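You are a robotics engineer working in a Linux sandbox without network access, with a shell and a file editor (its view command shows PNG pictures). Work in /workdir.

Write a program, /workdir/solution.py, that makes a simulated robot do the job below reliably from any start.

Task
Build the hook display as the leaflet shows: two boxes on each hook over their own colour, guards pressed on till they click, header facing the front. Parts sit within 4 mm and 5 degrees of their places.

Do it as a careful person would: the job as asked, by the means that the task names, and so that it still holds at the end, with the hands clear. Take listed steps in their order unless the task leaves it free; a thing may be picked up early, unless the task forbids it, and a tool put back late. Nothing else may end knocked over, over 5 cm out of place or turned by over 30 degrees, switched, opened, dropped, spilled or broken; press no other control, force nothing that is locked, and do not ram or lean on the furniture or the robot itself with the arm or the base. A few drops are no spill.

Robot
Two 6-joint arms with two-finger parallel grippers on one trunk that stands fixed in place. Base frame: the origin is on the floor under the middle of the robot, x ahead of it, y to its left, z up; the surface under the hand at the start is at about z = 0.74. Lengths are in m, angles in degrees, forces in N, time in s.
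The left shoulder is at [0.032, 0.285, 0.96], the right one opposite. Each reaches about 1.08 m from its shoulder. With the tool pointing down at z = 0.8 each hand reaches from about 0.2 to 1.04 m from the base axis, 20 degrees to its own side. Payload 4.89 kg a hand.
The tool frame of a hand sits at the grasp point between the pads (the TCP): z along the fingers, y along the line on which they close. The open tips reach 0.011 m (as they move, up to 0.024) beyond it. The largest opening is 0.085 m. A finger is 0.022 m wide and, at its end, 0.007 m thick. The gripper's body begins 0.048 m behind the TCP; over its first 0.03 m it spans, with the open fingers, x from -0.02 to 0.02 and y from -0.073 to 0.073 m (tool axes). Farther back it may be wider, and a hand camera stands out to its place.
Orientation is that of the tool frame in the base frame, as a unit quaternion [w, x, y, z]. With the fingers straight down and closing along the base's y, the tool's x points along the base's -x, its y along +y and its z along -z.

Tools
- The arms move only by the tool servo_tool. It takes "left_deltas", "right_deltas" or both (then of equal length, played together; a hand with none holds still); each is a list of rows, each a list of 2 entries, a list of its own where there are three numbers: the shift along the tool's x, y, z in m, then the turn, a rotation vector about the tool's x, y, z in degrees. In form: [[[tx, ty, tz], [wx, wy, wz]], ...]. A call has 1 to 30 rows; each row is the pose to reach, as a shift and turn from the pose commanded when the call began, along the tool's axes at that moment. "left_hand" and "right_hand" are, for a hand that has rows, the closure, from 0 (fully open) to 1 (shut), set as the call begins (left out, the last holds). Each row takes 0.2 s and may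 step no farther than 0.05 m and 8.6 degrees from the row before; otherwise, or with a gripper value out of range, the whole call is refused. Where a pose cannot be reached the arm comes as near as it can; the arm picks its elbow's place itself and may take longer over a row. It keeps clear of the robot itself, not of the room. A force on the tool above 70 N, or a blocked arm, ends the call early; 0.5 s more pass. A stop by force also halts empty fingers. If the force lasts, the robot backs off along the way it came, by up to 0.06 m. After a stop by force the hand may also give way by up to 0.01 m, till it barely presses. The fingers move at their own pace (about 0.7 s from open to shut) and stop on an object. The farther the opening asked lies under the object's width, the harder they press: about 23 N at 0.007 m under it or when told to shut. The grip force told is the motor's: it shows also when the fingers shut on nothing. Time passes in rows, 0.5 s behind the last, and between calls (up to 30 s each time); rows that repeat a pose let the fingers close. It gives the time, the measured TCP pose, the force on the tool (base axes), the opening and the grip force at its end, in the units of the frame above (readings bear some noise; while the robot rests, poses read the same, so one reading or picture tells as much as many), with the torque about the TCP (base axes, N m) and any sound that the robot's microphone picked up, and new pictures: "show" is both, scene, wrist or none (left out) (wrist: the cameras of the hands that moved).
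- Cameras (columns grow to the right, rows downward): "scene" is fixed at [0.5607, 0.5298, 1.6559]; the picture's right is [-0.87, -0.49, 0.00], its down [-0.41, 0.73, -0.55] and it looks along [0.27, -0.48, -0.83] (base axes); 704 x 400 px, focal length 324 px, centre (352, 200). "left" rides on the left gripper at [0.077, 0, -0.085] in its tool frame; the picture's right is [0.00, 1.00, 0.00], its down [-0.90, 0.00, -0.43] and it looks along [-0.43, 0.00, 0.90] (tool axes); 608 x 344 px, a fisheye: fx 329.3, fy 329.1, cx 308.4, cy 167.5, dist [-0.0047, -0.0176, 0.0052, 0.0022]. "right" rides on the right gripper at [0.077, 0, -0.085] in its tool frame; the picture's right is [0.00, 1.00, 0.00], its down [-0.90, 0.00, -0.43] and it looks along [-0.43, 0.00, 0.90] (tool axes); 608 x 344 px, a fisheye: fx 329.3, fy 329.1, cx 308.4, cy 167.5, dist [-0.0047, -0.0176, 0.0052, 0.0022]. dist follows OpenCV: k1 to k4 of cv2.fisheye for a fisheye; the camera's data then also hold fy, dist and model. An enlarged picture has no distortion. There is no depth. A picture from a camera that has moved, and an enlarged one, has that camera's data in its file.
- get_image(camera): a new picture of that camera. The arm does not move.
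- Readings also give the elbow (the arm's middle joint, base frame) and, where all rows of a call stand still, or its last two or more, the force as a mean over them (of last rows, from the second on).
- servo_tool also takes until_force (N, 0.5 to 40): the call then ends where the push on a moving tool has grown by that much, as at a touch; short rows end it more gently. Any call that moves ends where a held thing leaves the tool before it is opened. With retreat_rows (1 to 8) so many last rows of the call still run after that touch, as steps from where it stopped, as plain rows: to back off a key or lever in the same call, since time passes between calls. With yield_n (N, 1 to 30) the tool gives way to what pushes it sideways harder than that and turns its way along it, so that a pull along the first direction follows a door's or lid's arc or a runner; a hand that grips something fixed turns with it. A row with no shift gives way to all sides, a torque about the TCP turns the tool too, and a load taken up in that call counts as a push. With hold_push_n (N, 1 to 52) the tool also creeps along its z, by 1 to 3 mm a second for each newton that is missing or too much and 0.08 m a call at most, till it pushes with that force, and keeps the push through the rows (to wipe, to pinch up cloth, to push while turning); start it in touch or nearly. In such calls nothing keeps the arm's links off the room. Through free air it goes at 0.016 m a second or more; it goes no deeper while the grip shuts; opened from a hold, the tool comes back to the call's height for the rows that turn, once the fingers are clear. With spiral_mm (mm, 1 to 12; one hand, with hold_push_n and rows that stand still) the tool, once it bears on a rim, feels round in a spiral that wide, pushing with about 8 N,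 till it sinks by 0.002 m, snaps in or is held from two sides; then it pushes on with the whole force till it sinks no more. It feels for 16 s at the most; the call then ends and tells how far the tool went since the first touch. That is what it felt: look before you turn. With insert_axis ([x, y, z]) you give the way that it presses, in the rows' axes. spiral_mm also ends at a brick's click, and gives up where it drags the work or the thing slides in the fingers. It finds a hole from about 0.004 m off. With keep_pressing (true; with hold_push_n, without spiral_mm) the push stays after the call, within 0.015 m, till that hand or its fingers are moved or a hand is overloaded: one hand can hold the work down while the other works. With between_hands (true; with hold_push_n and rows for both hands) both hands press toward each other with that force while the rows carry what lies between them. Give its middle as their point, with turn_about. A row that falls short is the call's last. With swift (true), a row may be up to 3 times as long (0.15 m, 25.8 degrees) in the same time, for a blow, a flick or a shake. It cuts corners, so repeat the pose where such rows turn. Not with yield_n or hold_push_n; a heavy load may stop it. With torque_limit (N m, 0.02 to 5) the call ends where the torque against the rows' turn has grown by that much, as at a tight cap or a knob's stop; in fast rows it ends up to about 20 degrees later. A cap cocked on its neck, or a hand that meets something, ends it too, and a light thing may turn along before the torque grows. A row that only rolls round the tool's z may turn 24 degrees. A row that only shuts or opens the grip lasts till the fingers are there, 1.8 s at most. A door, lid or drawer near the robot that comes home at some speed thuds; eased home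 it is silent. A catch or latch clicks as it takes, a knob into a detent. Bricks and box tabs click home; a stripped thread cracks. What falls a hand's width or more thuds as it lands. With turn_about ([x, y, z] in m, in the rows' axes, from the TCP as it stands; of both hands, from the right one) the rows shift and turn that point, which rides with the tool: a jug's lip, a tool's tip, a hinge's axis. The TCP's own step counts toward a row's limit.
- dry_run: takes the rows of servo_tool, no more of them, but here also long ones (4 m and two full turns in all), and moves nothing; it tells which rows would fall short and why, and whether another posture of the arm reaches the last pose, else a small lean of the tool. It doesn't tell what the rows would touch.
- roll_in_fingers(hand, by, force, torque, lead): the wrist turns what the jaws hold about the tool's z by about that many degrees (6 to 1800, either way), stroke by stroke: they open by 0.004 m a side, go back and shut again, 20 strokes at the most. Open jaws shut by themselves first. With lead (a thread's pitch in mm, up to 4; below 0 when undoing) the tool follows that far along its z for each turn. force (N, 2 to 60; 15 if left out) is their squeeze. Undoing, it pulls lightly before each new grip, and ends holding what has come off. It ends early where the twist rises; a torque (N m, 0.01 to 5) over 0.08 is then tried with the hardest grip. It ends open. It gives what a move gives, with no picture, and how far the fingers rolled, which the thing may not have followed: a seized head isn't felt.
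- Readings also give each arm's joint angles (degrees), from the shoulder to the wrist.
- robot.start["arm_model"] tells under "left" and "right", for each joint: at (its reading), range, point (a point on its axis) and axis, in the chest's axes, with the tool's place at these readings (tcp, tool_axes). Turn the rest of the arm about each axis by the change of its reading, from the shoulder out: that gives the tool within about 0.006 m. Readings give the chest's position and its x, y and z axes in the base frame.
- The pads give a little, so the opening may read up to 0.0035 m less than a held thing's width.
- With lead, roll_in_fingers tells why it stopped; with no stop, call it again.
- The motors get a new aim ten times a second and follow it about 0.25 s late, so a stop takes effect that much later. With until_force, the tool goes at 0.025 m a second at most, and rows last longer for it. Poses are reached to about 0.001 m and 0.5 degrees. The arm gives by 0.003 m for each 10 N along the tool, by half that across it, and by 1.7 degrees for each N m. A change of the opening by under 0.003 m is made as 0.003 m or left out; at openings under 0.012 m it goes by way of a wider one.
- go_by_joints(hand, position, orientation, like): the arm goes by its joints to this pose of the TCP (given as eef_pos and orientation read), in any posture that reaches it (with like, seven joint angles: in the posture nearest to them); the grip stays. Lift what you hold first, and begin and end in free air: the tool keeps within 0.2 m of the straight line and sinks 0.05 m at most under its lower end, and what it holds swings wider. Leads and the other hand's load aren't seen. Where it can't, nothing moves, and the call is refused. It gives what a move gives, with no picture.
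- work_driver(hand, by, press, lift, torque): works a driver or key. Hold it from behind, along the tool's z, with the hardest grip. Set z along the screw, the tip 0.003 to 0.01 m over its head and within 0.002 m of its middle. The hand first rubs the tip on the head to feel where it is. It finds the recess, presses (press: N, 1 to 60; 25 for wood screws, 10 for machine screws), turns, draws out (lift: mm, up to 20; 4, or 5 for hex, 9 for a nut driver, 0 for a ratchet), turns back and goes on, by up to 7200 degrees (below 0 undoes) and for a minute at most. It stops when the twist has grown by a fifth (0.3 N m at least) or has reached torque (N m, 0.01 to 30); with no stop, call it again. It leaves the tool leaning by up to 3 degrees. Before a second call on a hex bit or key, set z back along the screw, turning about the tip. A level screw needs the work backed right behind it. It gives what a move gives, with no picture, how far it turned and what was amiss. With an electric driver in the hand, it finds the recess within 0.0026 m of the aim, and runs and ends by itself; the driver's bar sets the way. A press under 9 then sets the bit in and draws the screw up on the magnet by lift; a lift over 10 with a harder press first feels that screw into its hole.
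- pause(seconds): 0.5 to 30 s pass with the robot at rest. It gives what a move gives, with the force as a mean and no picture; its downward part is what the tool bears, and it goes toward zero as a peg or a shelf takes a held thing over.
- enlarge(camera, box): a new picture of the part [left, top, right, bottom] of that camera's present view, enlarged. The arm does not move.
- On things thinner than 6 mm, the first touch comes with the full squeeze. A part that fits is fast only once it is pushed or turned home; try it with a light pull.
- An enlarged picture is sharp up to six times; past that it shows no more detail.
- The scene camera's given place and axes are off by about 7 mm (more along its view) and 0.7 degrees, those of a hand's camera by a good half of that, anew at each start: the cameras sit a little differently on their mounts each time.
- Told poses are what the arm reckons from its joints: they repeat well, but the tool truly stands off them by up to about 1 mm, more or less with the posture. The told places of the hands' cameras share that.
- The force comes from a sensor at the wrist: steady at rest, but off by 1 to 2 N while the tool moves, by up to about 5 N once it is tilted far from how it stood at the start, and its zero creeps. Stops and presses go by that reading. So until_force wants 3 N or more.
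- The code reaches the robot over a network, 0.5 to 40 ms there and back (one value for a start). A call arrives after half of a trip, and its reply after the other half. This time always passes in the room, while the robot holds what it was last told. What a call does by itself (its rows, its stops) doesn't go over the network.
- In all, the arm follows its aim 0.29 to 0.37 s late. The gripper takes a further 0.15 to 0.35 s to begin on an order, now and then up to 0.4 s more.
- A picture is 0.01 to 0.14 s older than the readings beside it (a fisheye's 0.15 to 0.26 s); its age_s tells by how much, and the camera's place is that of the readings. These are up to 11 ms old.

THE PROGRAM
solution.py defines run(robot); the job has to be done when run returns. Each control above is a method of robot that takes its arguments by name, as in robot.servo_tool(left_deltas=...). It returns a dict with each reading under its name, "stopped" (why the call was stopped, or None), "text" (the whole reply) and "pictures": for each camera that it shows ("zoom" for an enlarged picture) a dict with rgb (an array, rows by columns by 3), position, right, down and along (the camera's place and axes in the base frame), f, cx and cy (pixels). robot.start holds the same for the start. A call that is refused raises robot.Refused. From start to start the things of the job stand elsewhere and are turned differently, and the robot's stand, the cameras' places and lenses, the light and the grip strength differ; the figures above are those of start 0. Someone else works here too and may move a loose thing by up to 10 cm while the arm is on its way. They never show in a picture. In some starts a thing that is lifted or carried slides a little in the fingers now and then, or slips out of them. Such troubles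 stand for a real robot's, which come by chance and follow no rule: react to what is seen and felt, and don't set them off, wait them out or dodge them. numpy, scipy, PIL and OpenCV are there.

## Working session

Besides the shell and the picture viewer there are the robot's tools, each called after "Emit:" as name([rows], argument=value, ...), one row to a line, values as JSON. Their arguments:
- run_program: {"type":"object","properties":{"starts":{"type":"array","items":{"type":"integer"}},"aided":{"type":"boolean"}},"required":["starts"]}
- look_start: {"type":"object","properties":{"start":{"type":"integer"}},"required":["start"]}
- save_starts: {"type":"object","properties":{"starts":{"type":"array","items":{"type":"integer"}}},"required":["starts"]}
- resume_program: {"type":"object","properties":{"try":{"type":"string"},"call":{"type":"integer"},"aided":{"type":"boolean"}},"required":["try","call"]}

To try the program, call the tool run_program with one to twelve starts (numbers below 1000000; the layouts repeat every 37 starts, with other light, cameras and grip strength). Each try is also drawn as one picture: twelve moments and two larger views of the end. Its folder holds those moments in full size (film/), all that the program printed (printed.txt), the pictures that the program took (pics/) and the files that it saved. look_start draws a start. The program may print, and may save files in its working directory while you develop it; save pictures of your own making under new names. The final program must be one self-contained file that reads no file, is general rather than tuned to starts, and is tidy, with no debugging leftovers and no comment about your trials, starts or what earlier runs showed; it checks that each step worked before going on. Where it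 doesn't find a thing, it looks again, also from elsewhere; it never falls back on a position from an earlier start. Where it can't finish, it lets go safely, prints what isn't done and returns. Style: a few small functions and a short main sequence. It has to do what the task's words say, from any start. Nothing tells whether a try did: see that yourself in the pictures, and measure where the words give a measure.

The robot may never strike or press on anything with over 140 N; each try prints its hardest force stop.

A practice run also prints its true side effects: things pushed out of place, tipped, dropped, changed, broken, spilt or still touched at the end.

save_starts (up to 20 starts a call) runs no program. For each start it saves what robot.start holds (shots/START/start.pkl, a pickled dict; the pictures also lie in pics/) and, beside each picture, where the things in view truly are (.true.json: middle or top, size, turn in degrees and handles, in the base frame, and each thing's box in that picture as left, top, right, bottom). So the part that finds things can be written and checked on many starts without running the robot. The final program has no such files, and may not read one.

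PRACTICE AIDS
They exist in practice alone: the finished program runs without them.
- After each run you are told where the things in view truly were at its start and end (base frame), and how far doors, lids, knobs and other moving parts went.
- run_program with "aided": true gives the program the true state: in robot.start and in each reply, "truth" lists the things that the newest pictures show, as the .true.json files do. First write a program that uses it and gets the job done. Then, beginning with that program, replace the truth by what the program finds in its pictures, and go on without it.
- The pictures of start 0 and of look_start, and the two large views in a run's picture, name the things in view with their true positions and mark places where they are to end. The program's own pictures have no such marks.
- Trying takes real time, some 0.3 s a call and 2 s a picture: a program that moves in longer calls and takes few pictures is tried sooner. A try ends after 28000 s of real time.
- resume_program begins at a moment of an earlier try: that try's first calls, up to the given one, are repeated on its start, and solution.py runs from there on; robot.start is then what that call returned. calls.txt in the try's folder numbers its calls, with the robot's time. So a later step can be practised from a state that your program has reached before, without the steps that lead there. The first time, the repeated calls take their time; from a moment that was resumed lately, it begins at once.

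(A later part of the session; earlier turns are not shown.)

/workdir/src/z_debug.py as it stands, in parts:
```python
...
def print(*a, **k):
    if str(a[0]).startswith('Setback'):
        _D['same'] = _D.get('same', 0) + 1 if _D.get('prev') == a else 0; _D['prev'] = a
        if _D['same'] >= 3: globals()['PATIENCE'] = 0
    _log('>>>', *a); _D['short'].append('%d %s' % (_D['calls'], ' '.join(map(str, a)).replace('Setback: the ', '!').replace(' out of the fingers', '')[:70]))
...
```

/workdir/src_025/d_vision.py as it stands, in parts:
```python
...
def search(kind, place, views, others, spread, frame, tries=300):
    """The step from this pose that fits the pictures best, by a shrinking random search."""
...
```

```bash
cd /workdir && cat > t.py <<'E'
import glob,re,numpy as np
np.set_printoptions(precision=1,suppress=True,linewidth=180)
for f in sorted(glob.glob('runs/02[2459]*/log.txt')):
    cur={};pre=None;guards=0;post={};state=0;res=0
    for l in open(f):
        m=re.search(r'CHECK (\w+ \w+) box \[(.*?)\]',l)
        if 'backstop' in l and pre is None: pre=dict(cur)
        if re.search(r'CHECK guard.* done',l) and 'NOT' not in l and state==0 and 'done' in l: guards=guards|{l.split('over ')[1][:3]} if guards else {l.split('over ')[1][:3]}
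        if m:
            cur[m[1]]=float(m[2].split()[0])
            if guards and len(guards)==3 and m[1] not in post: post[m[1]]=cur[m[1]]
        if pre and 'PICK' in l and ' box' in l: res+=1
    if pre and len(post)==6:
        k=sorted(pre); print(f[5:16],np.array([pre[x] for x in k]),np.array([post[x] for x in k]),'creep %.1f'%np.mean([post[x]-pre[x] for x in k]),res)
E
python3 t.py
```

```text
022_start10 [1.5 2.8 2.9 0.4 0.2 2.3] [-1.9  0.7 -1.3 -2.1  0.3 -2.1] creep -2.8 0
022_start38 [1.4 2.5 1.8 1.2 2.9 1.9] [-0.9 -1.8 -2.9 -3.5 -2.1 -5. ] creep -4.6 9
022_start44 [2.  2.6 2.7 1.9 3.4 3.2] [-4.1 -1.7 -3.6 -3.  -1.  -3.3] creep -5.4 4
022_start45 [2.5 2.1 2.8 3.2 2.  3.7] [-2.6 -3.8 -1.9 -4.  -6.6 -4.8] creep -6.7 13
022_start46 [2.9 1.3 2.2 2.9 3.  3.1] [-1.4 -3.  -1.6 -3.  -2.5 -4.5] creep -5.2 1
022_start47 [1.6 2.1 2.2 3.5 3.5 2.5] [-3.5 -2.3 -2.7 -1.8 -2.5  1. ] creep -4.5 1
022_start48 [1.6 2.2 2.3 2.9 3.  2.6] [-2.8 -2.2 -3.  -5.5 -2.8 -5.5] creep -6.1 4
024_start50 [0.9 1.3 2.2 0.8 2.  1.6] [-5.  -3.3 -1.1 -3.5 -3.  -2.9] creep -4.6 3
025_start74 [-0.3  1.5  0.8 -0.6 -0.9 -0.6] [-2.8  1.1 -2.6 -1.3 -1.5 -3.5] creep -1.8 46
025_start75 [ 1.9 -0.4  0.4  1.1  0.2 -2. ] [-1.  -5.5 -2.9 -3.3 -5.  -2.3] creep -3.5 4
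025_start76 [ 1.7  1.7  1.4  2.4 -0.1  1.5] [-2.4 -1.6 -4.8 -3.4 -0.4 -0. ] creep -3.5 4
025_start77 [ 0.7  1.5  1.2  0.  -0.3 -1.6] [-1.7  1.1  0.7 -2.5 -0.8 -2.5] creep -1.2 1
025_start78 [ 0.1  1.5  0.6 -1.3 -0.5 -0.4] [-1.8  1.6 -2.2 -2.  -0.8 -3. ] creep -1.4 0
025_start79 [ 0.4  1.8  1.2  0.   0.8 -0.7] [-2.4 -1.4 -1.9 -2.4  0.3 -3.9] creep -2.5 3
029_start86 [ 1.7  1.4  1.2  1.9 -0.2  0.9] [-1.9 -3.7 -4.  -2.6 -2.1 -4.6] creep -4.3 9
029_start87 [2.  1.  1.2 1.4 4.4 0.2] [-1.  -3.3 -2.6 -1.8  0.1 -3. ] creep -3.6 7
029_start88 [1.2 2.2 1.3 1.9 1.6 2.1] [-3.2  0.9 -0.7 -2.1 -1.3 -3. ] creep -3.3 4
029_start89 [ 0.1  1.3  1.  -0.2  2.2 -1.4] [-2.7 -1.2 -0.8 -3.4 -1.  -2.6] creep -2.4 2
029_start90 [ 0.4  0.7  1.3  1.2 -0.7 -0.5] [-5.5 -3.8 -4.3 -6.3 -5.4 -6.2] creep -5.6 7
```

```bash
cd /workdir && wc -l src/*.py && cat mk.sh && cat src/g_task.py
```

```text
  122 src/a_geometry.py
  221 src/b_arm.py
  132 src/c_parts.py
  276 src/d_vision.py
  316 src/e_world.py
  263 src/f_grips.py
  484 src/g_task.py
  132 src/z_debug.py
 1946 total
#!/bin/bash
# mk.sh [final] : builds solution.py from src/
cd /workdir; if [ "$1" = final ]; then cat src/[a-h]_*.py > solution.py; else cat src/[a-h]_*.py src/z_debug.py $1 > solution.py; fi; python3 -m py_compile solution.py && wc -l solution.py


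# ---------------------------------------------------------------- handling

IN_THE_FINGERS = freedom(4, 1, 4, 1.2, 5, 1.5)
SLID = freedom(10, 2.5, 10, 5, 12, 4)
LIFTS = {PANEL: 0.035, HOOK: 0.045}


def reach(arm, take, grip):
    """Feels forward from a hover to a grip's pose."""
    arm.grip = grip
    if abs(arm.gap - grip.opening) > 2 * MM:
        arm.set_gap(grip.opening)
    arm.go([take @ shift(z=-45)])
    if arm.follow([take], step=0.005, until_force=9) and apart(arm.tool, take)[0] > 2.5 * MM:
        raise Trouble('the fingers met something on their way')
    arm.follow([take])


def close_on(arm, kind):
    """Shuts the fingers, gently on a carton, and checks that the part is between them."""
    width = arm.grip.width
    arm.set_gap(width - 4 * MM if kind in BOXES.values() else 0)
    if abs(arm.gap - width) > 2.4 * MM:
        raise Trouble(f'the fingers shut at {arm.gap / MM:.1f} mm instead of {width / MM:.0f} mm')


def open_fingers(arm, place=None):
    """Opens a little. With a place, the hand goes there meanwhile."""
    arm.held = None
    arm.servo([arm.aim if place is None else place], max(letting_go(arm.grip), arm.gap + 4 * MM))


def withdraw(arm):
    arm.grip = None
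    arm.go([arm.aim @ RETREAT], step=0.012)


def let_go(arm):
    open_fingers(arm)
    withdraw(arm)


def take_hold(world, plan):
    """Takes a last look at a thing from above it and grips it. If the other hand holds it, that one then lets go."""
    arm, thing = plan.arm, plan.thing
    if arm.room(plan.take @ HOVER, arm.gap, world.obstacles()) < 5 * MM:
        world.set_gap(arm, plan.grip.opening)
    world.move(arm, plan.take @ HOVER, [plan.take])
    world.set_gap(arm, max(plan.grip.opening, 0.06))
    view = world.picture(arm)
    if arm.other.held:
        see_in_hand(world, arm.other, [view, world.picture(arm.other)])
    elif not thing.on_display and len(visible_samples(thing.kind, thing.pose, view, world.solids(thing))) > 12:
        if not world.refit(thing, [view], freedom(2.5, 2.5, 0.4, 0.5, 0.5, 3)):
            raise Trouble(f'the {thing.kind.name} is not where it was')
    for gone in world.missing(view, thing):
        raise Trouble(f'a {gone.kind.name} is not where it was')
    reach(arm, thing.pose @ inv(plan.start) @ plan.take, plan.grip)
    close_on(arm, thing.kind)
    arm.held, arm.grasp, arm.held_gap, arm.taken_from = thing, plan.grasp, arm.gap, arm.tool @ plan.grasp
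    if arm.other.held:
        let_go(arm.other)


def pick_up(world, plan, lift=None):
    take_hold(world, plan)
    plan.arm.go([pose(LIFTS.get(plan.thing.kind, 0.02) * Z if lift is None else lift) @ plan.arm.aim], step=0.012)


def hold_up(world, plan, place):
    """Picks a thing up and holds it at this pose."""
    pick_up(world, plan)
    world.move(plan.arm, place @ inv(plan.grasp))


def carry(arm, places, **options):
    """Moves the held thing through these poses."""
    return arm.follow([place @ inv(arm.grasp) for place in places], **options)


def see_in_hand(world, arm, views):
    """Measures how the held thing sits in the fingers, and tells whether it could."""
    faint = 0.3 if arm.held.kind is GUARD else 0.4
    seen = any(world.refit(arm.held, views, spread, arm.tool @ shift(z=12), least)
               for spread, least in ((IN_THE_FINGERS, None), (SLID, None), (IN_THE_FINGERS, faint)))
    arm.grasp = inv(arm.tool) @ arm.held.pose
    return seen


def set_down(world, arm, place):
    """Lowers the held thing until it stands at this pose, and lets go."""
    if not arm.held.on_display:
        above = pose(LIFTS.get(arm.held.kind, 0.025) * Z) @ place
        world.move(arm, above @ inv(arm.grasp), [place @ inv(arm.grasp)])
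        see_in_hand(world, arm, [world.picture(arm, arm.held.outline())])
        carry(arm, [above], step=0.01)
    carry(arm, [place], step=0.004, until_force=7)
    let_go(arm)


def drag(world, thing, arm, touch, pull):
    """Drags a thing over the table under the shut fingertips, and looks for it again."""
    above = shift(z=12) @ touch
    world.set_gap(arm, 0)
    world.move(arm, above @ RETREAT, [touch, pose(pull) @ touch])
    arm.set_gap(0)
    arm.go([above], step=0.012)
    arm.follow([shift(z=-6) @ touch], step=0.002, until_force=6)
    stroke = between(arm.aim, pose(pull) @ arm.aim, np.linspace(-0.25, 1, 30).clip(0))
    arm.servo(stroke, hold_push_n=11, insert_axis=(-touch[2, :3]).tolist())
    arm.aim = arm.tool
    arm.go([shift(z=25) @ arm.aim], step=0.012)
    world.forget(thing)
    search_table(world, overviews(world))
    if world.known_at(thing.kind, thing.pose):
        raise Trouble(f'the {thing.kind.name} did not come along')


def back_up(world, arm, hook):
    """Puts the shut fingers just behind a hook, or else behind a tab near it, where they take the push on its rod."""
    options = [(grip.cost + cost + 80 * abs((inv(hook.pose) @ T)[1, 3]), T, grip)
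               for thing in (hook, world.all(PANEL)[0]) for grip in BACKSTOPS[thing.kind]
               for cost, T, _ in takes(world, arm, thing, grip, np.concatenate([world.obstacles(thing), world.in_the_way(arm)]))]
    if not options:
        raise Trouble('the panel cannot be backed up')
    _, take, grip = min(options, key=lambda option: option[0])
    world.set_gap(arm, 0)
    world.move(arm, take @ RETREAT)
    reach(arm, take, grip)


def put_away(world, arm):
    """Sets the held thing down where it was taken, or else on a free spot; failing that, on whatever lies below it."""
    thing = arm.held
    grip = dataclasses.replace(arm.grip, held=inv(arm.grasp))
    others = (place @ twin for place in resting_places(world, thing) if not thing.on_display
              for _, twin, _ in deliveries(arm, thing.kind, grip, lowering(place), world.obstacles(thing))[:1])
    supported = thing.on_display or apply(arm.taken_from, thing.kind.hull.points)[:, 2].min() < TABLE + 0.03
    for place in itertools.chain([arm.taken_from] * int(supported), itertools.islice(others, 5)):
        try:
            return set_down(world, arm, place)
        except Trouble as trouble:
            if not arm.held:
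                raise
            print(f'Could not set the {thing.kind.name} down there: {trouble}.')
    arm.follow([shift(z=-300) @ arm.aim], step=0.005, until_force=7)
    thing.doubtful = True
    let_go(arm)


def free_hands(world):
    """Draws empty hands back from what they were at, and puts a held thing away."""
    for arm in sorted(world.arms, key=lambda arm: arm.held is not None):
        if arm.held:
            put_away(world, arm)
        elif arm.grip:
            let_go(arm)


# ---------------------------------------------------------------- the leaflet

class Step:
    """One part's place on the display, and the way there as shifts from it: a hover, further stations and a last push.

    From the last station on, the part stays on the display if it is let go. Boxes work their way forward on the rods
    with each later step, so they are hung a lead of some millimetres to the rear.
    """

    def __init__(self, name, kind, base, offset, stations, lead=0.0):
        self.name, self.kind, self.base, self.offset = name, kind, base, offset
        self.stations, self.lead = stations, lead
        self.thing, self.done, self.clicked, self.corrections = None, False, False, 0

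    def goal(self):
        return self.base.thing.pose @ self.offset

    def approach(self):
        """The shifts to go through. A part that sits amiss only has to be drawn straight out."""
        stations = [T for T in self.stations if not self.thing or norm(T[:2, 3]) < 2 * MM]
        return shift(x=self.lead) @ np.array(stations)

    def outline(self, thing):
        """Points on a thing, on this place and, for a guard, on its hook."""
        things = [thing, Thing(self.kind, self.goal())] + [self.base.thing] * (self.kind is GUARD)
        return np.concatenate([thing.outline() for thing in things])

    def error(self):
        """How far the part is from its place, in millimetres along the place's axes and in degrees."""
        off = inv(self.goal()) @ self.thing.pose
        tilt = np.degrees(np.arccos(np.clip(off[2, 2], -1, 1)))
        angle = tilt if self.kind is GUARD else np.degrees(norm(rotvec_of(off @ alternatives(self.kind)), axis=1).min())
        return (apply(off, self.kind.centre) - self.kind.centre) / MM, angle

    def fits(self, distance=4.0, angle=5.0):
        offset, tilt = self.error()
        return self.clicked if self.kind is GUARD else norm(offset) < distance and tilt < angle

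    def settled(self):
        """Whether the part fits with some margin, or is as near as correcting it has been able to get it."""
        return self.fits(3.4, 3.8) or self.corrections >= 4 and self.fits(7, 10)


def leaflet_stages(foot, colours):
    """The leaflet's steps. Those within a stage may be done in any order.

    The panel leans forward against its stop, so what goes over its top is aimed a little to the rear, where it gives.
    """
    start = Step('foot', FOOT, None, None, [])
    start.thing, start.done = foot, True
    panel = Step('panel', PANEL, start, shift(40, 0, 16), [shift(z=z) for z in (40, 10, -1.5)])
    hooks = [Step(f'hook over {colour}', HOOK, panel, shift(0, y, 160), [shift(-22, 0, 32)] + [shift(1.3, 0, z) for z in (30, 9, -1.5)])
             for y, colour in zip(HOOK_PLACES, colours)]
    rear, front = ([Step(f'{name} {colour} box', BOXES[colour], hook, shift(x, 0, -115.3),
                         [shift(-110 - x, 0, 4), shift(z=4), shift(z=1.5)], lead) for hook, colour in zip(hooks, colours)]
                   for name, x, lead in (('rear', -28, 2.1), ('front', -52.3, 1.8)))
    guards = [Step(f'guard over {colour}', GUARD, hook, shift(-73, 0, -31) @ turn(Y, -90), [shift(z=24), shift(z=-12)])
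              for hook, colour in zip(hooks, colours)]
    header = Step('header', HEADER, panel, shift(z=165), [shift(0.7, 0, z) for z in (24, 7, -1)])
    return [[panel], hooks, rear, front, guards, [header]]


def open_steps(stages):
    """What is left to do in the first stage that is not finished."""
    return next(filter(None, ([step for step in stage if not step.done] for stage in stages)), [])


# ---------------------------------------------------------------- checking the display

NEAR_ITS_PLACE = freedom(3, 3, 3, 2, 2, 2)
ALONG_THE_ROD = freedom(7, 2, 2, 3, 3, 4)


def register(world, base, views):
    """Fits the foot or the panel to the pictures, and sets each picture right by it. A larger shift has to fit well."""
    spread = freedom(0.6, 0.6, about_y=0.4 * (base.kind is PANEL), about_z=0.25)
    if not any(world.refit(base, views, scale * spread, base.pose, least) for scale, least in ((1, 0.7), (3, 0.7), (8, 0.7), (1, 0.42))):
        raise Trouble(f'the {base.kind.name} is not where it was')
    for view in views:
        seen = refine(base.kind, base.pose, [view], world.solids(base), freedom(1, 1, 1), np.eye(4))
        view.told = base.pose @ inv(seen) @ view.told


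def both_views(world, step, thing):
    """A picture of a thing and its place from each hand."""
    views = [world.picture(arm, step.outline(thing)) for arm in world.arms]
    register(world, world.all(FOOT if step.kind is PANEL else PANEL)[0], views)
    return views


def plumb(hook):
    """A hook's pose without its roll about the rod, which what hangs on the rod does not share."""
    return hook @ pose(ROD_TIP, -np.arcsin(hook[2, 1]) * X) @ pose(-ROD_TIP)


def check(world, step, views):
    """Looks at how a step's part sits. It is forgotten if it is not there, and counts as loose if it faces the back."""
    thing = step.thing
    seen = any(world.refit(thing, views, spread) for spread in (NEAR_ITS_PLACE, ALONG_THE_ROD))
    if seen and step.kind is HEADER:
        turn_print_forward(world, thing, views)
    step.done = step.clicked or seen and step.settled()
    if step.done and step.kind is HOOK:
        thing.pose = plumb(thing.pose)
    if not step.done and not (seen and step.error()[1] < 30):
        step.thing, thing.on_display = None, False
        if not seen:
            world.forget(thing)


def find_on_the_way(world, step, views):
    """Looks whether a part that is lacking has come to rest in its place or on the last stretch to it."""
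    hover = step.stations[0]
    seeds = step.goal() @ between(np.eye(4), hover, np.linspace(0, 0.8, 2 + int(norm(hover[:3, 3]) / 0.015)))
    step.thing = world.find_near(step.kind, seeds, views, ALONG_THE_ROD, 0.1)
    if step.thing:
        step.thing.on_display = True
        check(world, step, views)


def inspect(world, stages):
    """Looks at the display from both sides, and checks every part on it that nothing has been built on."""
    steps = [step for stage in stages for step in stage]
    foot = world.all(FOOT)[0]
    views = world.look_round(apply(foot.pose, slab(-60, 50, -120, 120, 30, 230)), 0.34, ((70, 58), (20, 34)))
    bases = [step.base for step in steps if step.thing]
    register(world, steps[0].thing if steps[0] in bases else foot, views)
    for step in steps[::-1]:
        if step.thing and step not in bases:
            check(world, step, views)
    for step in open_steps(stages):
        if not step.thing and world.lacks(step.kind):
            find_on_the_way(world, step, views)
    for rear, front in zip(*stages[2:4]):
        boxes = sorted(filter(None, (rear.thing, front.thing)), key=lambda box: -box.pose[0, 3])
        for step, box in itertools.zip_longest((rear, front), boxes):
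            step.thing = box
            step.done = box is not None and step.settled()


def recover(world, stages):
    """Frees the hands and finds out how everything stands now."""
    free_hands(world)
    views = overviews(world)
    check_things(world, views)
    inspect(world, stages)
    search_table(world, views)


# ---------------------------------------------------------------- building

PATIENCE, ROUNDS = 16, 70


def lower_in(world, step, arm, way):
    """Takes the held part from the hover to its seat and opens the fingers, unless it is stopped early on."""
    if not carry(arm, way[:-1], step=0.005, settle=0, until_force=9) or apart(arm.held.pose, way[-2])[0] < 3 * MM:
        carry(arm, way[-1:], step=0.004, until_force=9)
        open_fingers(arm)


def press_home(world, step, arm, way):
    """Presses a guard on until it clicks, against the other hand, and then opens the fingers.

    It is done in one brisk stroke if possible, since the boxes creep along a rod while a held thing touches it.
    """
    hover = way[0]
    carry(arm, [hover])
    back_up(world, arm.other, step.base.thing)
    resting = arm.force
    for depth in (33, 36, 39, 42, 45):
        carry(arm, [hover @ shift(z=-depth)], step=0.007, settle=0)
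        step.clicked = 'snap' in arm.heard or 'click' in arm.heard
        on_the_rod = 24 * MM < apart(arm.held.pose, hover)[0] < 34 * MM
        if step.clicked or not on_the_rod or norm(arm.force - resting) > 48:
            break
    if step.clicked:
        open_fingers(arm, hover @ shift(z=-24) @ inv(arm.grasp))
    else:
        carry(arm, [hover], step=0.006)
        let_go(arm.other)


def insert(world, step, plan, stations):
    """Lines the held part up with its place, seen from both hands, and puts it in."""
    arm, seat = plan.arm, press_home if step.kind is GUARD else lower_in
    for miss in ((0, 0), (0, 0), (1, 1), (-1, -1), (1, -1), (-1, 1)):
        tools = step.goal() @ stations @ plan.twin @ inv(arm.grasp)
        busy = np.concatenate([T @ hand_cuboids(letting_go(plan.grip)) for T in (*tools, tools[-1] @ RETREAT)])
        direction = (25, 62) if step.kind is HEADER else (75, 50)
        if not world.aim_camera(arm.other, step.outline(arm.held), world.solids(arm.held), 0.3, *direction, keep_off=busy):
            raise Trouble(f'the {arm.other.name} camera cannot get to a place to look from')
        if not see_in_hand(world, arm, both_views(world, step, arm.held)):
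            raise Trouble(f'the {step.kind.name} does not show in the fingers')
        way = list(step.goal() @ shift(*miss) @ stations @ plan.twin)
        seat(world, step, arm, way)
        if not arm.held:
            return
        print(f'The {step.name} met resistance; lining it up again.')
        carry(arm, [T for T in way[-2::-1] if apart(T, way[0])[0] <= apart(arm.held.pose, way[0])[0]], step=0.008)
    raise Trouble(f'the {step.kind.name} does not go in')


def put_in_place(world, step, plan):
    """Takes a part to its place, puts it in and looks at how it sits."""
    arm, thing, stations = plan.arm, plan.thing, step.approach()
    if step.thing:
        step.corrections += 1
        pick_up(world, plan, step.goal()[:3, 2] * stations[-2, 2, 3])
    else:
        pick_up(world, plan)
        tools = step.goal() @ stations @ plan.twin @ inv(arm.grasp)
        world.move(arm, tools[0], tools[1:])
    insert(world, step, plan, stations)
    thing.on_display, step.thing = True, thing
    if step.clicked:
        thing.pose = step.goal() @ plan.twin
    withdraw(arm)
    free_hands(world)
    check(world, step, both_views(world, step, thing))
    if not step.thing:
        raise Trouble(f'the {step.kind.name} is not in its place')


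@contextlib.contextmanager
def trying(world, plan):
    """If what is done by a plan fails, that counts against its grip, and its thing has to be looked for anew."""
    try:
        yield
    except Trouble:
        world.failures[plan.arm, plan.grip] += 1
        plan.thing.doubtful = True
        raise


def regrip(world, step, thing, way):
    """Passes on, sets down or drags out a part that no single grip takes to its place. Tells whether there was a way."""
    if thing.kind is HEADER and thing.pose[2, 2] < 0.5 and (passing := handover(world, thing, way)):
        first, place, second = passing
        with trying(world, first), trying(world, second):
            hold_up(world, first, place)
            put_in_place(world, step, second)
    elif staged := staging(world, thing, way):
        plan, place = staged
        with trying(world, plan):
            pick_up(world, plan)
            set_down(world, plan.arm, place @ plan.twin)
    elif stroke := dragging(world, thing):
        drag(world, thing, *stroke)
    else:
        return False
    return True


def work_with(world, steps, parts):
    """Does whichever of these steps is the easiest with these loose parts. Tells whether anything could be done."""
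    options = []
    for step in steps:
        things = [step.thing] if step.thing else [thing for thing in parts if thing.kind is step.kind]
        way = [*(step.goal() @ step.approach()[:-1]), step.goal() @ shift(x=step.lead)]
        if things:
            options.append((best_plan(world, things, way), step, things, way))
            if options[-1][0] and options[-1][0].cost < EASY:
                break
    for plan, step, things, way in sorted(options, key=lambda option: option[0].cost if option[0] else 100 + world.dice.random()):
        if not step.thing and not (plan and plan.cost < RISKY):
            if any(regrip(world, step, thing, way) for thing in world.dice.permutation(things)):
                return True
        if plan:
            with trying(world, plan):
                put_in_place(world, step, plan)
            return True
    return False


def work_on(world, steps):
    """Does one of these steps. Parts that have fallen by the foot go first, before they are hemmed in."""
    loose = [thing for thing in world.things if not thing.on_display]
    fallen = [thing for thing in loose if clearance(thing.cuboids(), world.all(FOOT)[0].cuboids()) < 0.012]
    if not work_with(world, steps, fallen) and not work_with(world, steps, loose):
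        raise Trouble(f'no part for the {steps[0].name} has been found that can be gripped')


def build(world, stages):
    """Works through the leaflet until an inspection finds every part in its place, looking again after each setback."""
    setbacks, unsure = 0, False
    for _ in range(ROUNDS):
        try:
            if unsure:
                recover(world, stages)
                unsure = False
            if steps := open_steps(stages):
                work_on(world, steps)
            else:
                inspect(world, stages)
                if not open_steps(stages):
                    return
        except (Trouble, world.robot.Refused) as trouble:
            print(f'Setback: {trouble}.')
            setbacks, unsure = setbacks + 1, True
            if setbacks > PATIENCE:
                return


def stand_clear(world):
    """Lets go of everything and takes both hands away."""
    for action in [free_hands] + [lambda world, arm=arm: world.park(arm) for arm in world.arms * 2]:
        try:
            action(world)
        except (Trouble, world.robot.Refused) as trouble:
            print(f'While standing clear: {trouble}.')


def run(robot):
    world = World(robot)
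    try:
        stages = leaflet_stages(*survey(world))
        build(world, stages)
        undone = [step.name for stage in stages for step in stage if not (step.done and step.fits())]
    except (Trouble, robot.Refused) as trouble:
        undone = [f'the whole display, as {trouble}']
    stand_clear(world)
    print('Not done: ' + ', '.join(undone) if undone else 'The display is built.')
```

```bash
cd /workdir && cat src/a_geometry.py src/b_arm.py src/c_parts.py
```

```text
"""Builds the hook display: panel, hooks, boxes, guards and header, in the leaflet's order.

Poses are 4x4 matrices in metres. A cuboid is the 4x4 matrix that maps the cube [-1, 1]^3 onto it.
Each part's own frame has x pointing to the back of the finished display, y to the left and z up.
"""
import collections
import contextlib
import dataclasses
import functools
import itertools

import cv2
import numpy as np
from scipy.optimize import least_squares
from scipy.spatial import ConvexHull
from scipy.spatial.transform import Rotation

X, Y, Z = np.eye(3)
MM = 0.001
TABLE = 0.74
norm, inv = np.linalg.norm, np.linalg.inv


class Trouble(Exception):
    """A step did not work."""


# ---------------------------------------------------------------- geometry

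def pose(position=(0, 0, 0), rotvec=(0, 0, 0)):
    """One pose, or a stack of poses if the arguments are stacks."""
    position, rotvec = np.broadcast_arrays(np.asarray(position, float), np.asarray(rotvec, float))
    T = np.tile(np.eye(4), position.shape[:-1] + (1, 1))
    T[..., :3, :3] = Rotation.from_rotvec(rotvec.copy()).as_matrix()
    T[..., :3, 3] = position
    return T


def shift(x=0, y=0, z=0):
    """A translation given in millimetres."""
    T = np.eye(4)
    T[:3, 3] = x * MM, y * MM, z * MM
    return T


def turn(axis, degrees):
    return pose(rotvec=np.multiply.outer(np.radians(degrees), axis))


def rotvec_of(T):
    return Rotation.from_matrix(T[..., :3, :3]).as_rotvec()


def apply(T, points):
    return points @ T[..., :3, :3].swapaxes(-1, -2) + (T[..., None, :3, 3] if T.ndim > 2 else T[:3, 3])


def unit(v):
    return v / (norm(v, axis=-1, keepdims=True) + 1e-12)


def apart(A, B):
    """Distance in metres and angle in degrees between two poses."""
    return norm(A[:3, 3] - B[:3, 3]), np.degrees(norm(rotvec_of(inv(A) @ B)))


def between(A, B, share):
    """Poses on the straight way from A to B."""
    share = np.asarray(share, float)[..., None]
    T = A @ pose(rotvec=share * rotvec_of(inv(A) @ B))
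    T[..., :3, 3] = A[:3, 3] + share * (B[:3, 3] - A[:3, 3])
    return T


def block(x0, x1, y0, y1, z0, z1):
    """A cuboid given by its limits in millimetres."""
    half = np.abs([x1 - x0, y1 - y0, z1 - z0]) * MM / 2
    return shift((x0 + x1) / 2, (y0 + y1) / 2, (z0 + z1) / 2) @ np.diag([*half, 1])


def bar(p, q, across, half_across, half_thick, overhang=0.0):
    """A cuboid that runs from p to q."""
    along = unit(q - p)
    third = along[[1, 2, 0]] * across[[2, 0, 1]] - along[[2, 0, 1]] * across[[1, 2, 0]]
    T = np.eye(4)
    T[:3] = np.array([along * (norm(q - p) / 2 + overhang), across * half_across, third * half_thick, (p + q) / 2]).T
    return T


def widened(cuboids, margin):
    wider = cuboids.copy()
    wider[:, :3, :3] *= 1 + margin / norm(cuboids[:, :3, :3], axis=1, keepdims=True)
    return wider


def corners(cuboids):
    return apply(np.reshape(cuboids, (-1, 4, 4)), np.array(list(itertools.product((-1.0, 1.0), repeat=3)))).reshape(-1, 3)


def clearance(a, b, enough=0.03):
    """The least gap between two stacks of cuboids, by separating axes; negative where they overlap."""
    offset = b[None, :, :3, 3] - a[:, None, :3, 3]
    extent = np.abs(a[:, None, :3, :3]).sum(-1) + np.abs(b[:, :3, :3]).sum(-1)
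    i, j = np.nonzero((np.abs(offset) - extent).max(-1) < enough)
    if not len(i):
        return enough
    A, B = a[i, :3, :3], b[j, :3, :3]
    u, v = unit(A.swapaxes(1, 2)), unit(B.swapaxes(1, 2))
    axes = np.concatenate([u, v, np.cross(u[:, :, None], v[:, None]).reshape(-1, 9, 3)], 1)
    axes = np.where(norm(axes, axis=-1, keepdims=True) < 1e-4, u[:, :1], unit(axes))
    gaps = np.abs(axes @ offset[i, j, :, None])[..., 0] - np.abs(axes @ A).sum(-1) - np.abs(axes @ B).sum(-1)
    return min(enough, gaps.max(1).min())


def behind(eye, points, cuboids):
    """For each cuboid and each point, whether the cuboid hides the point from the eye."""
    local = inv(cuboids)
    start = apply(local, eye[None])
    ray = apply(local, points) - start + 1e-12
    near, far = (-np.sign(ray) - start) / ray, (np.sign(ray) - start) / ray
    inside = np.minimum(far.min(-1), 1) - np.maximum(near.max(-1), 0)
    return inside * norm(points - eye, axis=1) > 1.2 * MM

# ---------------------------------------------------------------- the arms

UPPER_ARM, FOREARM, WRIST_ASIDE, WRIST_LINK, HAND_LENGTH = 0.425, 0.392, 0.134, 0.1, 0.242
WIDEST = 0.085
CAMERA_PLACE = np.array([0.077, 0, -0.085])
POINT_DOWN = np.diag([-1.0, 1.0, -1.0, 1.0])
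RISES = (0, 0.03, 0.07, 0.12, 0.18, 0.25, 0.33)
MIRROR = np.diag([1.0, -1.0, 1.0, 1.0])
HAND_BODY = np.array([block(-17, 17, -21, 21, -75, -51), block(-22, 22, -44, 44, -105, -72),
                      block(-39, 39, -39, 39, -165, -100), block(-60, -35, -19, 19, -132, -86),
                      shift(84, 0, -103) @ turn(Y, -25.5) @ block(-19, 19, -20, 20, -19, 19),
                      block(38, 75, -8, 8, -136, -108), block(-46, 46, -46, 46, -305, -165)])


def fingertip(gap):
    """How far the fingers reach beyond the TCP at this opening."""
    return np.interp(gap / MM, [0, 26, 50, 60, 66, 85], [24, 23.8, 20.9, 18.8, 17.2, 11]) * MM


@functools.lru_cache(64)
def hand_cuboids(gap):
    half, tip = gap / MM / 2, fingertip(gap) / MM
    root, knuckle = np.array([0, half + 7, tip - 44]) * MM, np.array([0, half + 30, tip - 50]) * MM
    finger = np.array([block(-11, 11, half, half + 7.5, tip - 38, tip - 2), block(-8, 8, half, half + 7.5, tip - 4, tip),
                       block(-9, 9, half + 7, half + 13.5, tip - 45, tip - 6),
                       bar(root, knuckle, X, 0.015, 0.007), bar(root, np.array([0, 0.013, -0.082]), X, 0.02, 0.006),
                       bar(knuckle, np.array([0, 0.058 + 0.1 * gap, -0.067 - 0.3 * gap]), X, 0.017, 0.008, 0.007)])
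    return np.concatenate([finger, MIRROR @ finger, HAND_BODY])


def camera_pose(picture):
    """The pose whose axes are a picture's right, down and along."""
    T = np.eye(4)
    T[:3] = np.array([picture[key] for key in ('right', 'down', 'along', 'position')]).T
    return T


class Arm:
    """One arm: its kinematics, its shape, its camera and its moves."""

    def __init__(self, robot, name):
        self.robot, self.name, self.other = robot, name, None
        self.side = 1 if name == 'left' else -1
        self.base = np.array([0.06, 0.42 * self.side, 0.96])
        self.home = pose([0.5, 0.4 * self.side, 1.1]) @ POINT_DOWN
        self.grip = self.held = self.grasp = self.held_gap = self.taken_from = None
        self.read(robot.start)
        self.aim = self.tool
        self.lens = robot.start['pictures'][name]
        self.mount = pose(CAMERA_PLACE, rotvec_of(inv(self.tool) @ camera_pose(self.lens)))
        self.mount_error, self.white_balance = np.zeros(6), None

    def joints(self, T, reserve=0):
        """Azimuth, shoulder, elbow, hand pitch, hand yaw and roll for a tool pose.

        None if it is out of reach, or leaves a joint less than reserve degrees from its limit.
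        """
        wrist = T[:3, 3] - HAND_LENGTH * T[:3, 2] - self.base
        radius = np.hypot(wrist[0], wrist[1])
        if radius < 0.23 + 0.005 * reserve:
            return None
        azimuth = np.arctan2(wrist[1], wrist[0]) + self.side * np.arcsin(WRIST_ASIDE / radius)
        c, s = np.cos(azimuth), np.sin(azimuth)
        x, _, z = (np.array([[c, s, 0], [-s, c, 0], [0, 0, 1]]) @ T[:3, :3]).T
        pitch, yaw = np.arctan2(-z[0], -z[2]), np.arccos(np.clip(-self.side * z[1], -1, 1))
        out = c * wrist[0] + s * wrist[1] - WRIST_LINK * np.cos(pitch)
        up = wrist[2] + WRIST_LINK * np.sin(pitch)
        bend = (out ** 2 + up ** 2 - UPPER_ARM ** 2 - FOREARM ** 2) / (2 * UPPER_ARM * FOREARM)
        elbow = np.arccos(np.clip(bend, -1, 1))
        shoulder = np.arctan2(out, up) - np.arctan2(FOREARM * np.sin(elbow), UPPER_ARM + FOREARM * bend)
        link = np.array([np.cos(pitch), 0, -np.sin(pitch)])
        roll = np.arctan2(self.side * link @ np.cross(x, z), -link @ x)
        angles = np.degrees([elbow, shoulder + elbow - pitch, yaw, roll, pitch])
        if np.any(angles - reserve < [12, -24, 13, -174, -114]) or np.any(angles + reserve > [152, 254, 164, 174, 114]):
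            return None
        return np.array([azimuth, shoulder, elbow, pitch, yaw, roll])

    def skeleton(self, q):
        """The arm's sideways axis and its joints' places, from the elbow to the wrist."""
        azimuth, shoulder, elbow, pitch = q[:4]
        out = np.array([np.cos(azimuth), np.sin(azimuth), 0])
        inward = self.side * np.array([out[1], -out[0], 0])
        a = self.base + UPPER_ARM * (np.sin(shoulder) * out + np.cos(shoulder) * Z)
        b = a + FOREARM * (np.sin(shoulder + elbow) * out + np.cos(shoulder + elbow) * Z)
        c = b + WRIST_ASIDE * inward
        return inward, a, b, c, c + WRIST_LINK * (np.cos(pitch) * out - np.sin(pitch) * Z)

    def tool_at(self, q):
        azimuth, _, _, pitch, yaw, roll = np.degrees(q)
        T = turn(Z, azimuth) @ turn(Y, pitch) @ turn(X, self.side * (yaw - 90)) @ POINT_DOWN @ turn(Z, -self.side * roll)
        T[:3, 3] = self.skeleton(q)[-1] + HAND_LENGTH * T[:3, 2]
        return T

    def links(self, q):
        """Upper arm, forearm and the two wrist housings as cuboids."""
        inward, a, b, c, d = self.skeleton(q)
        return np.array([bar(self.base + 0.138 * inward, a + 0.138 * inward, inward, 0.07, 0.06, 0.06),
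                         bar(a, b, inward, 0.062, 0.05, 0.048),
                         bar(b, c, unit(d - c), 0.048, 0.048), bar(c, d, inward, 0.048, 0.048, 0.05)])

    def shape(self, T, gap):
        """The arm and its hand at a tool pose, as cuboids."""
        hand, q = T @ hand_cuboids(round(gap, 3)), self.joints(T)
        return hand if q is None else np.concatenate([hand, self.links(q)])

    def body(self):
        return self.shape(self.tool, self.gap)

    def read(self, reply):
        rotation = Rotation.from_quat(np.roll(reply[self.name + '_orientation'], -1))
        self.tool = pose(reply[self.name + '_eef_pos'], rotation.as_rotvec())
        self.force = np.array(reply[self.name + '_ft_force'], float)
        self.gap = float(reply[self.name + '_finger_gap'])
        self.heard = reply['text'].partition('heard:')[2]
        if self.held:
            self.held.pose = self.tool @ self.grasp

    def servo(self, poses, gap=None, **options):
        """Goes through up to 30 poses; returns why it was stopped, or None."""
        steps = inv(self.aim) @ np.array(poses)
        options[self.name + '_deltas'] = np.stack([steps[:, :3, 3], np.degrees(rotvec_of(steps))], 1).tolist()
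        if gap is not None:
            options[self.name + '_hand'] = float(np.clip(1 - gap / WIDEST, 0, 1))
        force_before = self.force
        reply = self.robot.servo_tool(**options)
        self.read(reply)
        self.other.read(reply)
        distance, angle = apart(poses[-1], self.tool)
        stopped = reply['stopped'] or ('fell short' if distance > 0.02 or angle > 5 else None)
        touching = norm(self.force - force_before) > 3 or norm(self.force) > 7
        self.aim = self.tool if stopped else poses[-1] if touching else between(poses[-1], self.tool, 0.5)
        if self.held and (self.gap < self.held_gap - 2 * MM or 'left the tool' in str(stopped)):
            thing, self.held = self.held, None
            thing.doubtful = True
            raise Trouble(f'the {thing.kind.name} slipped out of the fingers')
        return stopped

    def follow(self, waypoints, step=0.04, settle=1, **options):
        """Goes along straight lines through the waypoints, at most one step a row, and settles."""
        rows, last = [], self.aim
        for T in waypoints:
            distance, angle = apart(last, T)
            count = int(np.ceil(max(distance / step, angle / 7.5) - 1e-6))
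            rows += list(between(last, T, np.arange(1, count + 1) / count)) if count else []
            last = T
        rows += [last] * settle
        for first in range(0, len(rows), 30):
            stopped = self.servo(rows[first:first + 30], **options)
            if stopped:
                return stopped
        return None

    def go(self, waypoints, step=0.04):
        """Follows waypoints through free air and comes to rest."""
        if stopped := self.follow(waypoints, step, settle=2):
            raise Trouble(f'the {self.name} arm was stopped: {stopped}')

    def set_gap(self, gap):
        self.servo([self.aim], gap)

    def room(self, T, gap, obstacles, load=None, reserve=4):
        """The clearance that the arm, its hand and its load have at a tool pose; negative where it cannot be."""
        q = self.joints(T, reserve)
        if q is None:
            return -np.inf
        hand, links = T @ hand_cuboids(round(gap, 3)), self.links(q)
        carried = hand[:-1] if load is None else np.concatenate([hand[:-1], T @ load])
        return min(clearance(carried, obstacles), clearance(np.concatenate([hand[-1:], links]), obstacles) - 0.008,
                   2 * clearance(carried, links[:2]))

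    def room_along(self, waypoints, gap, obstacles, load=None):
        """The least clearance on the straight lines through the waypoints."""
        least = self.room(waypoints[0], gap, obstacles, load)
        for A, B in zip(waypoints, waypoints[1:]):
            if least < 0:
                break
            count = int(norm(A[:3, 3] - B[:3, 3]) / 0.018) + 1
            for T in between(A, B, np.arange(1, count + 1) / count):
                least = min(least, self.room(T, gap, obstacles, load))
        return least

    def swing(self, A, B, straight):
        """Poses from A to B that turn the hand by its joints, with the TCP on a straight line if asked."""
        qa, qb = self.joints(A), self.joints(B)
        if qa is None or qb is None:
            return None
        count = int(max(apart(A, B)[0] / 0.03, norm(np.degrees(qb - qa)[[0, 3, 4, 5]]) / 6.5)) + 1
        share = np.arange(1, count + 1) / count
        poses = np.array([self.tool_at(qa + s * (qb - qa)) for s in share])
        if straight:
            poses[:, :3, 3] = between(A, B, share)[:, :3, 3]
        return list(poses)

    def route(self, start, goal, gap, obstacles, load=None, margin=0.016):
        """The lowest free way from start to goal as a list of poses, or None. It may rise and draw in at both ends."""
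        ends = [(T[:3, 3], self.room(T, gap, obstacles, load, 0)) for T in (start, goal)]
        if ends[0][1] < -0.01 or ends[1][1] < -0.003:
            return None

        def free(T):
            wanted = min(margin, *(room + 0.2 * norm(T[:3, 3] - p) for p, room in ends)) - 0.002
            return self.room(T, gap, obstacles, load, 0) >= max(wanted, -0.01)

        def passable(poses):
            return (poses and all(map(free, poses[::4])) and all(map(free, poses))
                    and np.abs(np.diff([self.joints(T) for T in poses], axis=0)).max(initial=0) < 0.45)

        @functools.cache
        def escapes(end, up):
            T = (start, goal)[end]
            share = np.linspace(0, 1, 2 + int(up / 0.025))[:, None]
            inward = unit((self.base - T[:3, 3]) * [1, 1, 0])
            ways = (list(pose(share * up * Z + share ** 2 * back * inward) @ T) for back in (0, 0.02, 0.04, 0.08, 0.14, 0.2))
            return list(itertools.islice(filter(passable, ways), 2))

        for rises in sorted(itertools.product(RISES, repeat=2), key=sum):
            for out, home, straight in itertools.product(escapes(0, rises[0]), escapes(1, rises[1]), (True, False)):
                if passable(across := self.swing(out[-1], home[-1], straight)):
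                    return out + across + home[::-1]
        return self.route(start, goal, gap, obstacles, load, margin / 2) if margin > 0.005 else None

# ---------------------------------------------------------------- the parts

def slab(*limits, bevel=0):
    """The corners of a cuboid given in millimetres, with its edges bevelled if asked."""
    insets = bevel * np.kron(1 - np.eye(3), [1, -1]) if bevel else np.zeros((1, 6))
    return corners([block(*(limits + inset)) for inset in insets])


def lathe(*rings):
    """A round solid about z from (height, radius) rings in millimetres."""
    angles = np.radians(np.arange(10, 360, 20))
    return np.array([(r * np.cos(a), r * np.sin(a), z) for z, r in rings for a in angles]) * MM


def rectangle(width, height):
    return np.array([(-width, -height, 0), (width, -height, 0), (width, height, 0), (-width, height, 0)]) * MM / 2


class Kind:
    """The shape of a part: convex solids for collisions, and points along its edges for finding it in pictures.

    marks are printed or cut outlines, each a pose whose z is the face's normal and a polygon in that pose.
    downs are the directions that can point down when it lies on the table; twins is its symmetry about z.
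    least is the share of its edges that pictures must show for it to count as seen.
    """

    def __init__(self, name, colour, solids, marks=(), spacing=6, downs=(-Z,), twins=1, least=0.45):
        self.name, self.colour, self.spacing, self.least = name, colour, spacing * MM, least
        self.twins = turn(Z, np.arange(twins) * 360 / twins)
        self.cuboids = np.array([block(*np.stack([s.min(0), s.max(0)], 1).ravel() / MM) for s in solids])
        self.hull = ConvexHull(np.concatenate(solids))
        self.centre = (self.hull.min_bound + self.hull.max_bound) / 2
        self.postures = [self.standing(down) for down in downs]
        edges = [edge + (part,) for part, solid in enumerate(solids) for edge in self.edges_of(solid)]
        for T, polygon in marks:
            outline = apply(T, polygon)
            edges += [(a, b, T[:3, 2], T[:3, 2], True, -1) for a, b in zip(outline, np.roll(outline, 1, 0))]
        samples = [(a + (b - a) * (k + 0.5) / count, unit(b - a), (m, n), sharp, part) for a, b, m, n, sharp, part in edges
                   for count in [max(1, int(norm(b - a) / self.spacing))] for k in range(count)]
        samples = [s for s in samples if not self.covered(s[0], s[2], s[4])]
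        order = np.random.default_rng(0).permutation(len(samples))
        self.points, self.tangents, self.normals, self.sharp, self.part = (np.array(c)[order] for c in zip(*samples))

    @staticmethod
    def edges_of(solid):
        hull = ConvexHull(solid)
        for i, (face, neighbours) in enumerate(zip(hull.simplices, hull.neighbors)):
            for k, j in enumerate(neighbours):
                m, n = hull.equations[[i, j], :3]
                if i < j and m @ n < 0.999:
                    yield (*solid[np.delete(face, k)], m, n, m @ n < 0.6)

    def covered(self, point, normals, part):
        """Whether another solid of this part joins on at an edge point."""
        probes = point + 0.3 * MM * np.array([normals[0] - normals[1] / 2, normals[1] - normals[0] / 2])
        inside = np.abs(apply(inv(self.cuboids), probes)).max(-1).min(-1) < 1
        return part >= 0 and np.delete(inside, part).any()

    def showing(self, eye, samples):
        """Which edge samples are outlines or creases for an eye, or a stack of eyes, in the part's frame."""
        normals = self.normals[samples]
        first, second = (eye @ n.T > (n * self.points[samples]).sum(-1) for n in (normals[:, 0], normals[:, 1]))
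        return (first != second) | (first & second & self.sharp[samples])

    def standing(self, down):
        """The pose in which the part lies on the plane z = 0 with about this direction pointing down."""
        face = self.hull.equations[np.argmax(self.hull.equations[:, :3] @ down)]
        axis = np.cross(face[:3], -Z)
        T = pose(rotvec=unit(axis if norm(axis) > 1e-6 else Y) * np.arccos(np.clip(-face[2], -1, 1)))
        T[:3, 3] = -apply(T, self.centre) * [1, 1, 0] - face[3] * Z
        return T


def on_faces(half_thickness, y, z):
    """Poses for marks on a part's front and back face; their x is the part's y or -y, their y is up."""
    return [turn(Z, a) @ shift(half_thickness, y, z) @ turn(Z, 90) @ turn(X, 90) for a in (0, 180)]


def box_kind(colour):
    hole = np.array([(-7, 0, 0), (7, 0, 0), (7, 7, 0), (0, 13.5, 0), (-7, 7, 0)]) * MM
    tab = np.concatenate([slab(-1.25, 1.25, -22, 22, 70, 90), slab(-1.25, 1.25, -18, 18, 70, 94)])
    return Kind(colour + ' box', colour, [slab(-11, 11, -25, 25, 0, 70), tab],
                [(T, rectangle(42.5, 25.5)) for T in on_faces(11, 0, 51.2)] + [(T, hole) for T in on_faces(1.25, 0, 75)],
                downs=(-Z, X, Y), twins=2)


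HOOK_PLACES = (76, 0, -76)
LABELS = [shift(-58.2, y, 16.7) for y in HOOK_PLACES]
ROD_TIP = np.array([-84.5, 0, -31]) * MM
BOXES = {colour: box_kind(colour) for colour in ('teal', 'yellow', 'red')}
FOOT = Kind('foot', 'dark', [slab(-78, 78, -128, 128, 0, 16, bevel=1.6), slab(29, 51, -122, 122, 16, 46)],
            [(T, rectangle(28.4, 62.5)) for T in LABELS], spacing=8)
PANEL = Kind('panel', 'any', [slab(-3, 3, -114, 114, 0, 157)]
             + [slab(-3, 3, s * a, s * b, 157, 165) for s in (1, -1) for a, b in ((10.7, 65.3), (86.7, 114))]
             + [slab(-3, 3, s * 25, s * 51, 165, 179) for s in (1, -1)],
             [(T, rectangle(3.6, 3.6)) for column in range(12) for row in range(7)
              for T in on_faces(3, 18.43 * (column - 5.5), 145.4 - 18 * row)], downs=(X,), twins=2)
HOOK = Kind('hook', 'any', [slab(-6.5, -3.5, -10, 10, -39, -3), slab(-6.5, 6.5, -10, 10, -3, 0), slab(3.5, 6.5, -10, 10, -22, -3),
                            apply(shift(z=-31) @ turn(Y, -90), lathe((6.5, 2.5), (82, 2.5), (84.5, 1)))],
            spacing=4, downs=(-Z - 0.1 * X, Y - 0.1 * X, -Y - 0.1 * X, X - 0.6 * Z, X, Z - 0.3 * X), least=0.55)
GUARD = Kind('guard', 'orange', [lathe((0, 9), (17.5, 9), (20, 7))],
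             [(turn(X, 180), lathe((0, 4.2))[::2])], spacing=4, downs=(-Z, X, Z), twins=24)
HEADER = Kind('header', 'blue', [slab(-9, 9, -110, 110, 0, 18),
                                 np.concatenate([slab(-2, 2, -110, 110, 18, 50), slab(-2, 2, -104, 104, 18, 56)])],
              spacing=8, downs=(-Z, X + 0.2 * Z), twins=2)
HOLDER = Kind('panel holder', 'wood', [slab(-30, 30, -125, 125, 0, 26)], spacing=8, twins=2, least=0.5)
REST = Kind('hook rest', 'wood', [slab(-29, 29, -75, 75, 0, 8), slab(8, 14, -75, 75, 8, 56)])
LEAFLET = Kind('leaflet', 'any', [slab(0, 3, -210, 210, 0, 297)], spacing=12)


class Thing:
    """A part and where it is believed to be."""

    def __init__(self, kind, place):
        self.kind, self.pose = kind, place
        self.on_display = self.doubtful = False

    def cuboids(self):
        return self.pose @ self.kind.cuboids

    def centre(self):
        return apply(self.pose, self.kind.centre)

    def centred(self):
        """The part's own axes at its centre."""
        return self.pose @ pose(self.kind.centre)

    def outline(self):
        """A few points spread over the part's edges."""
        return apply(self.pose, self.kind.points[self.kind.part >= 0][:40])
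```

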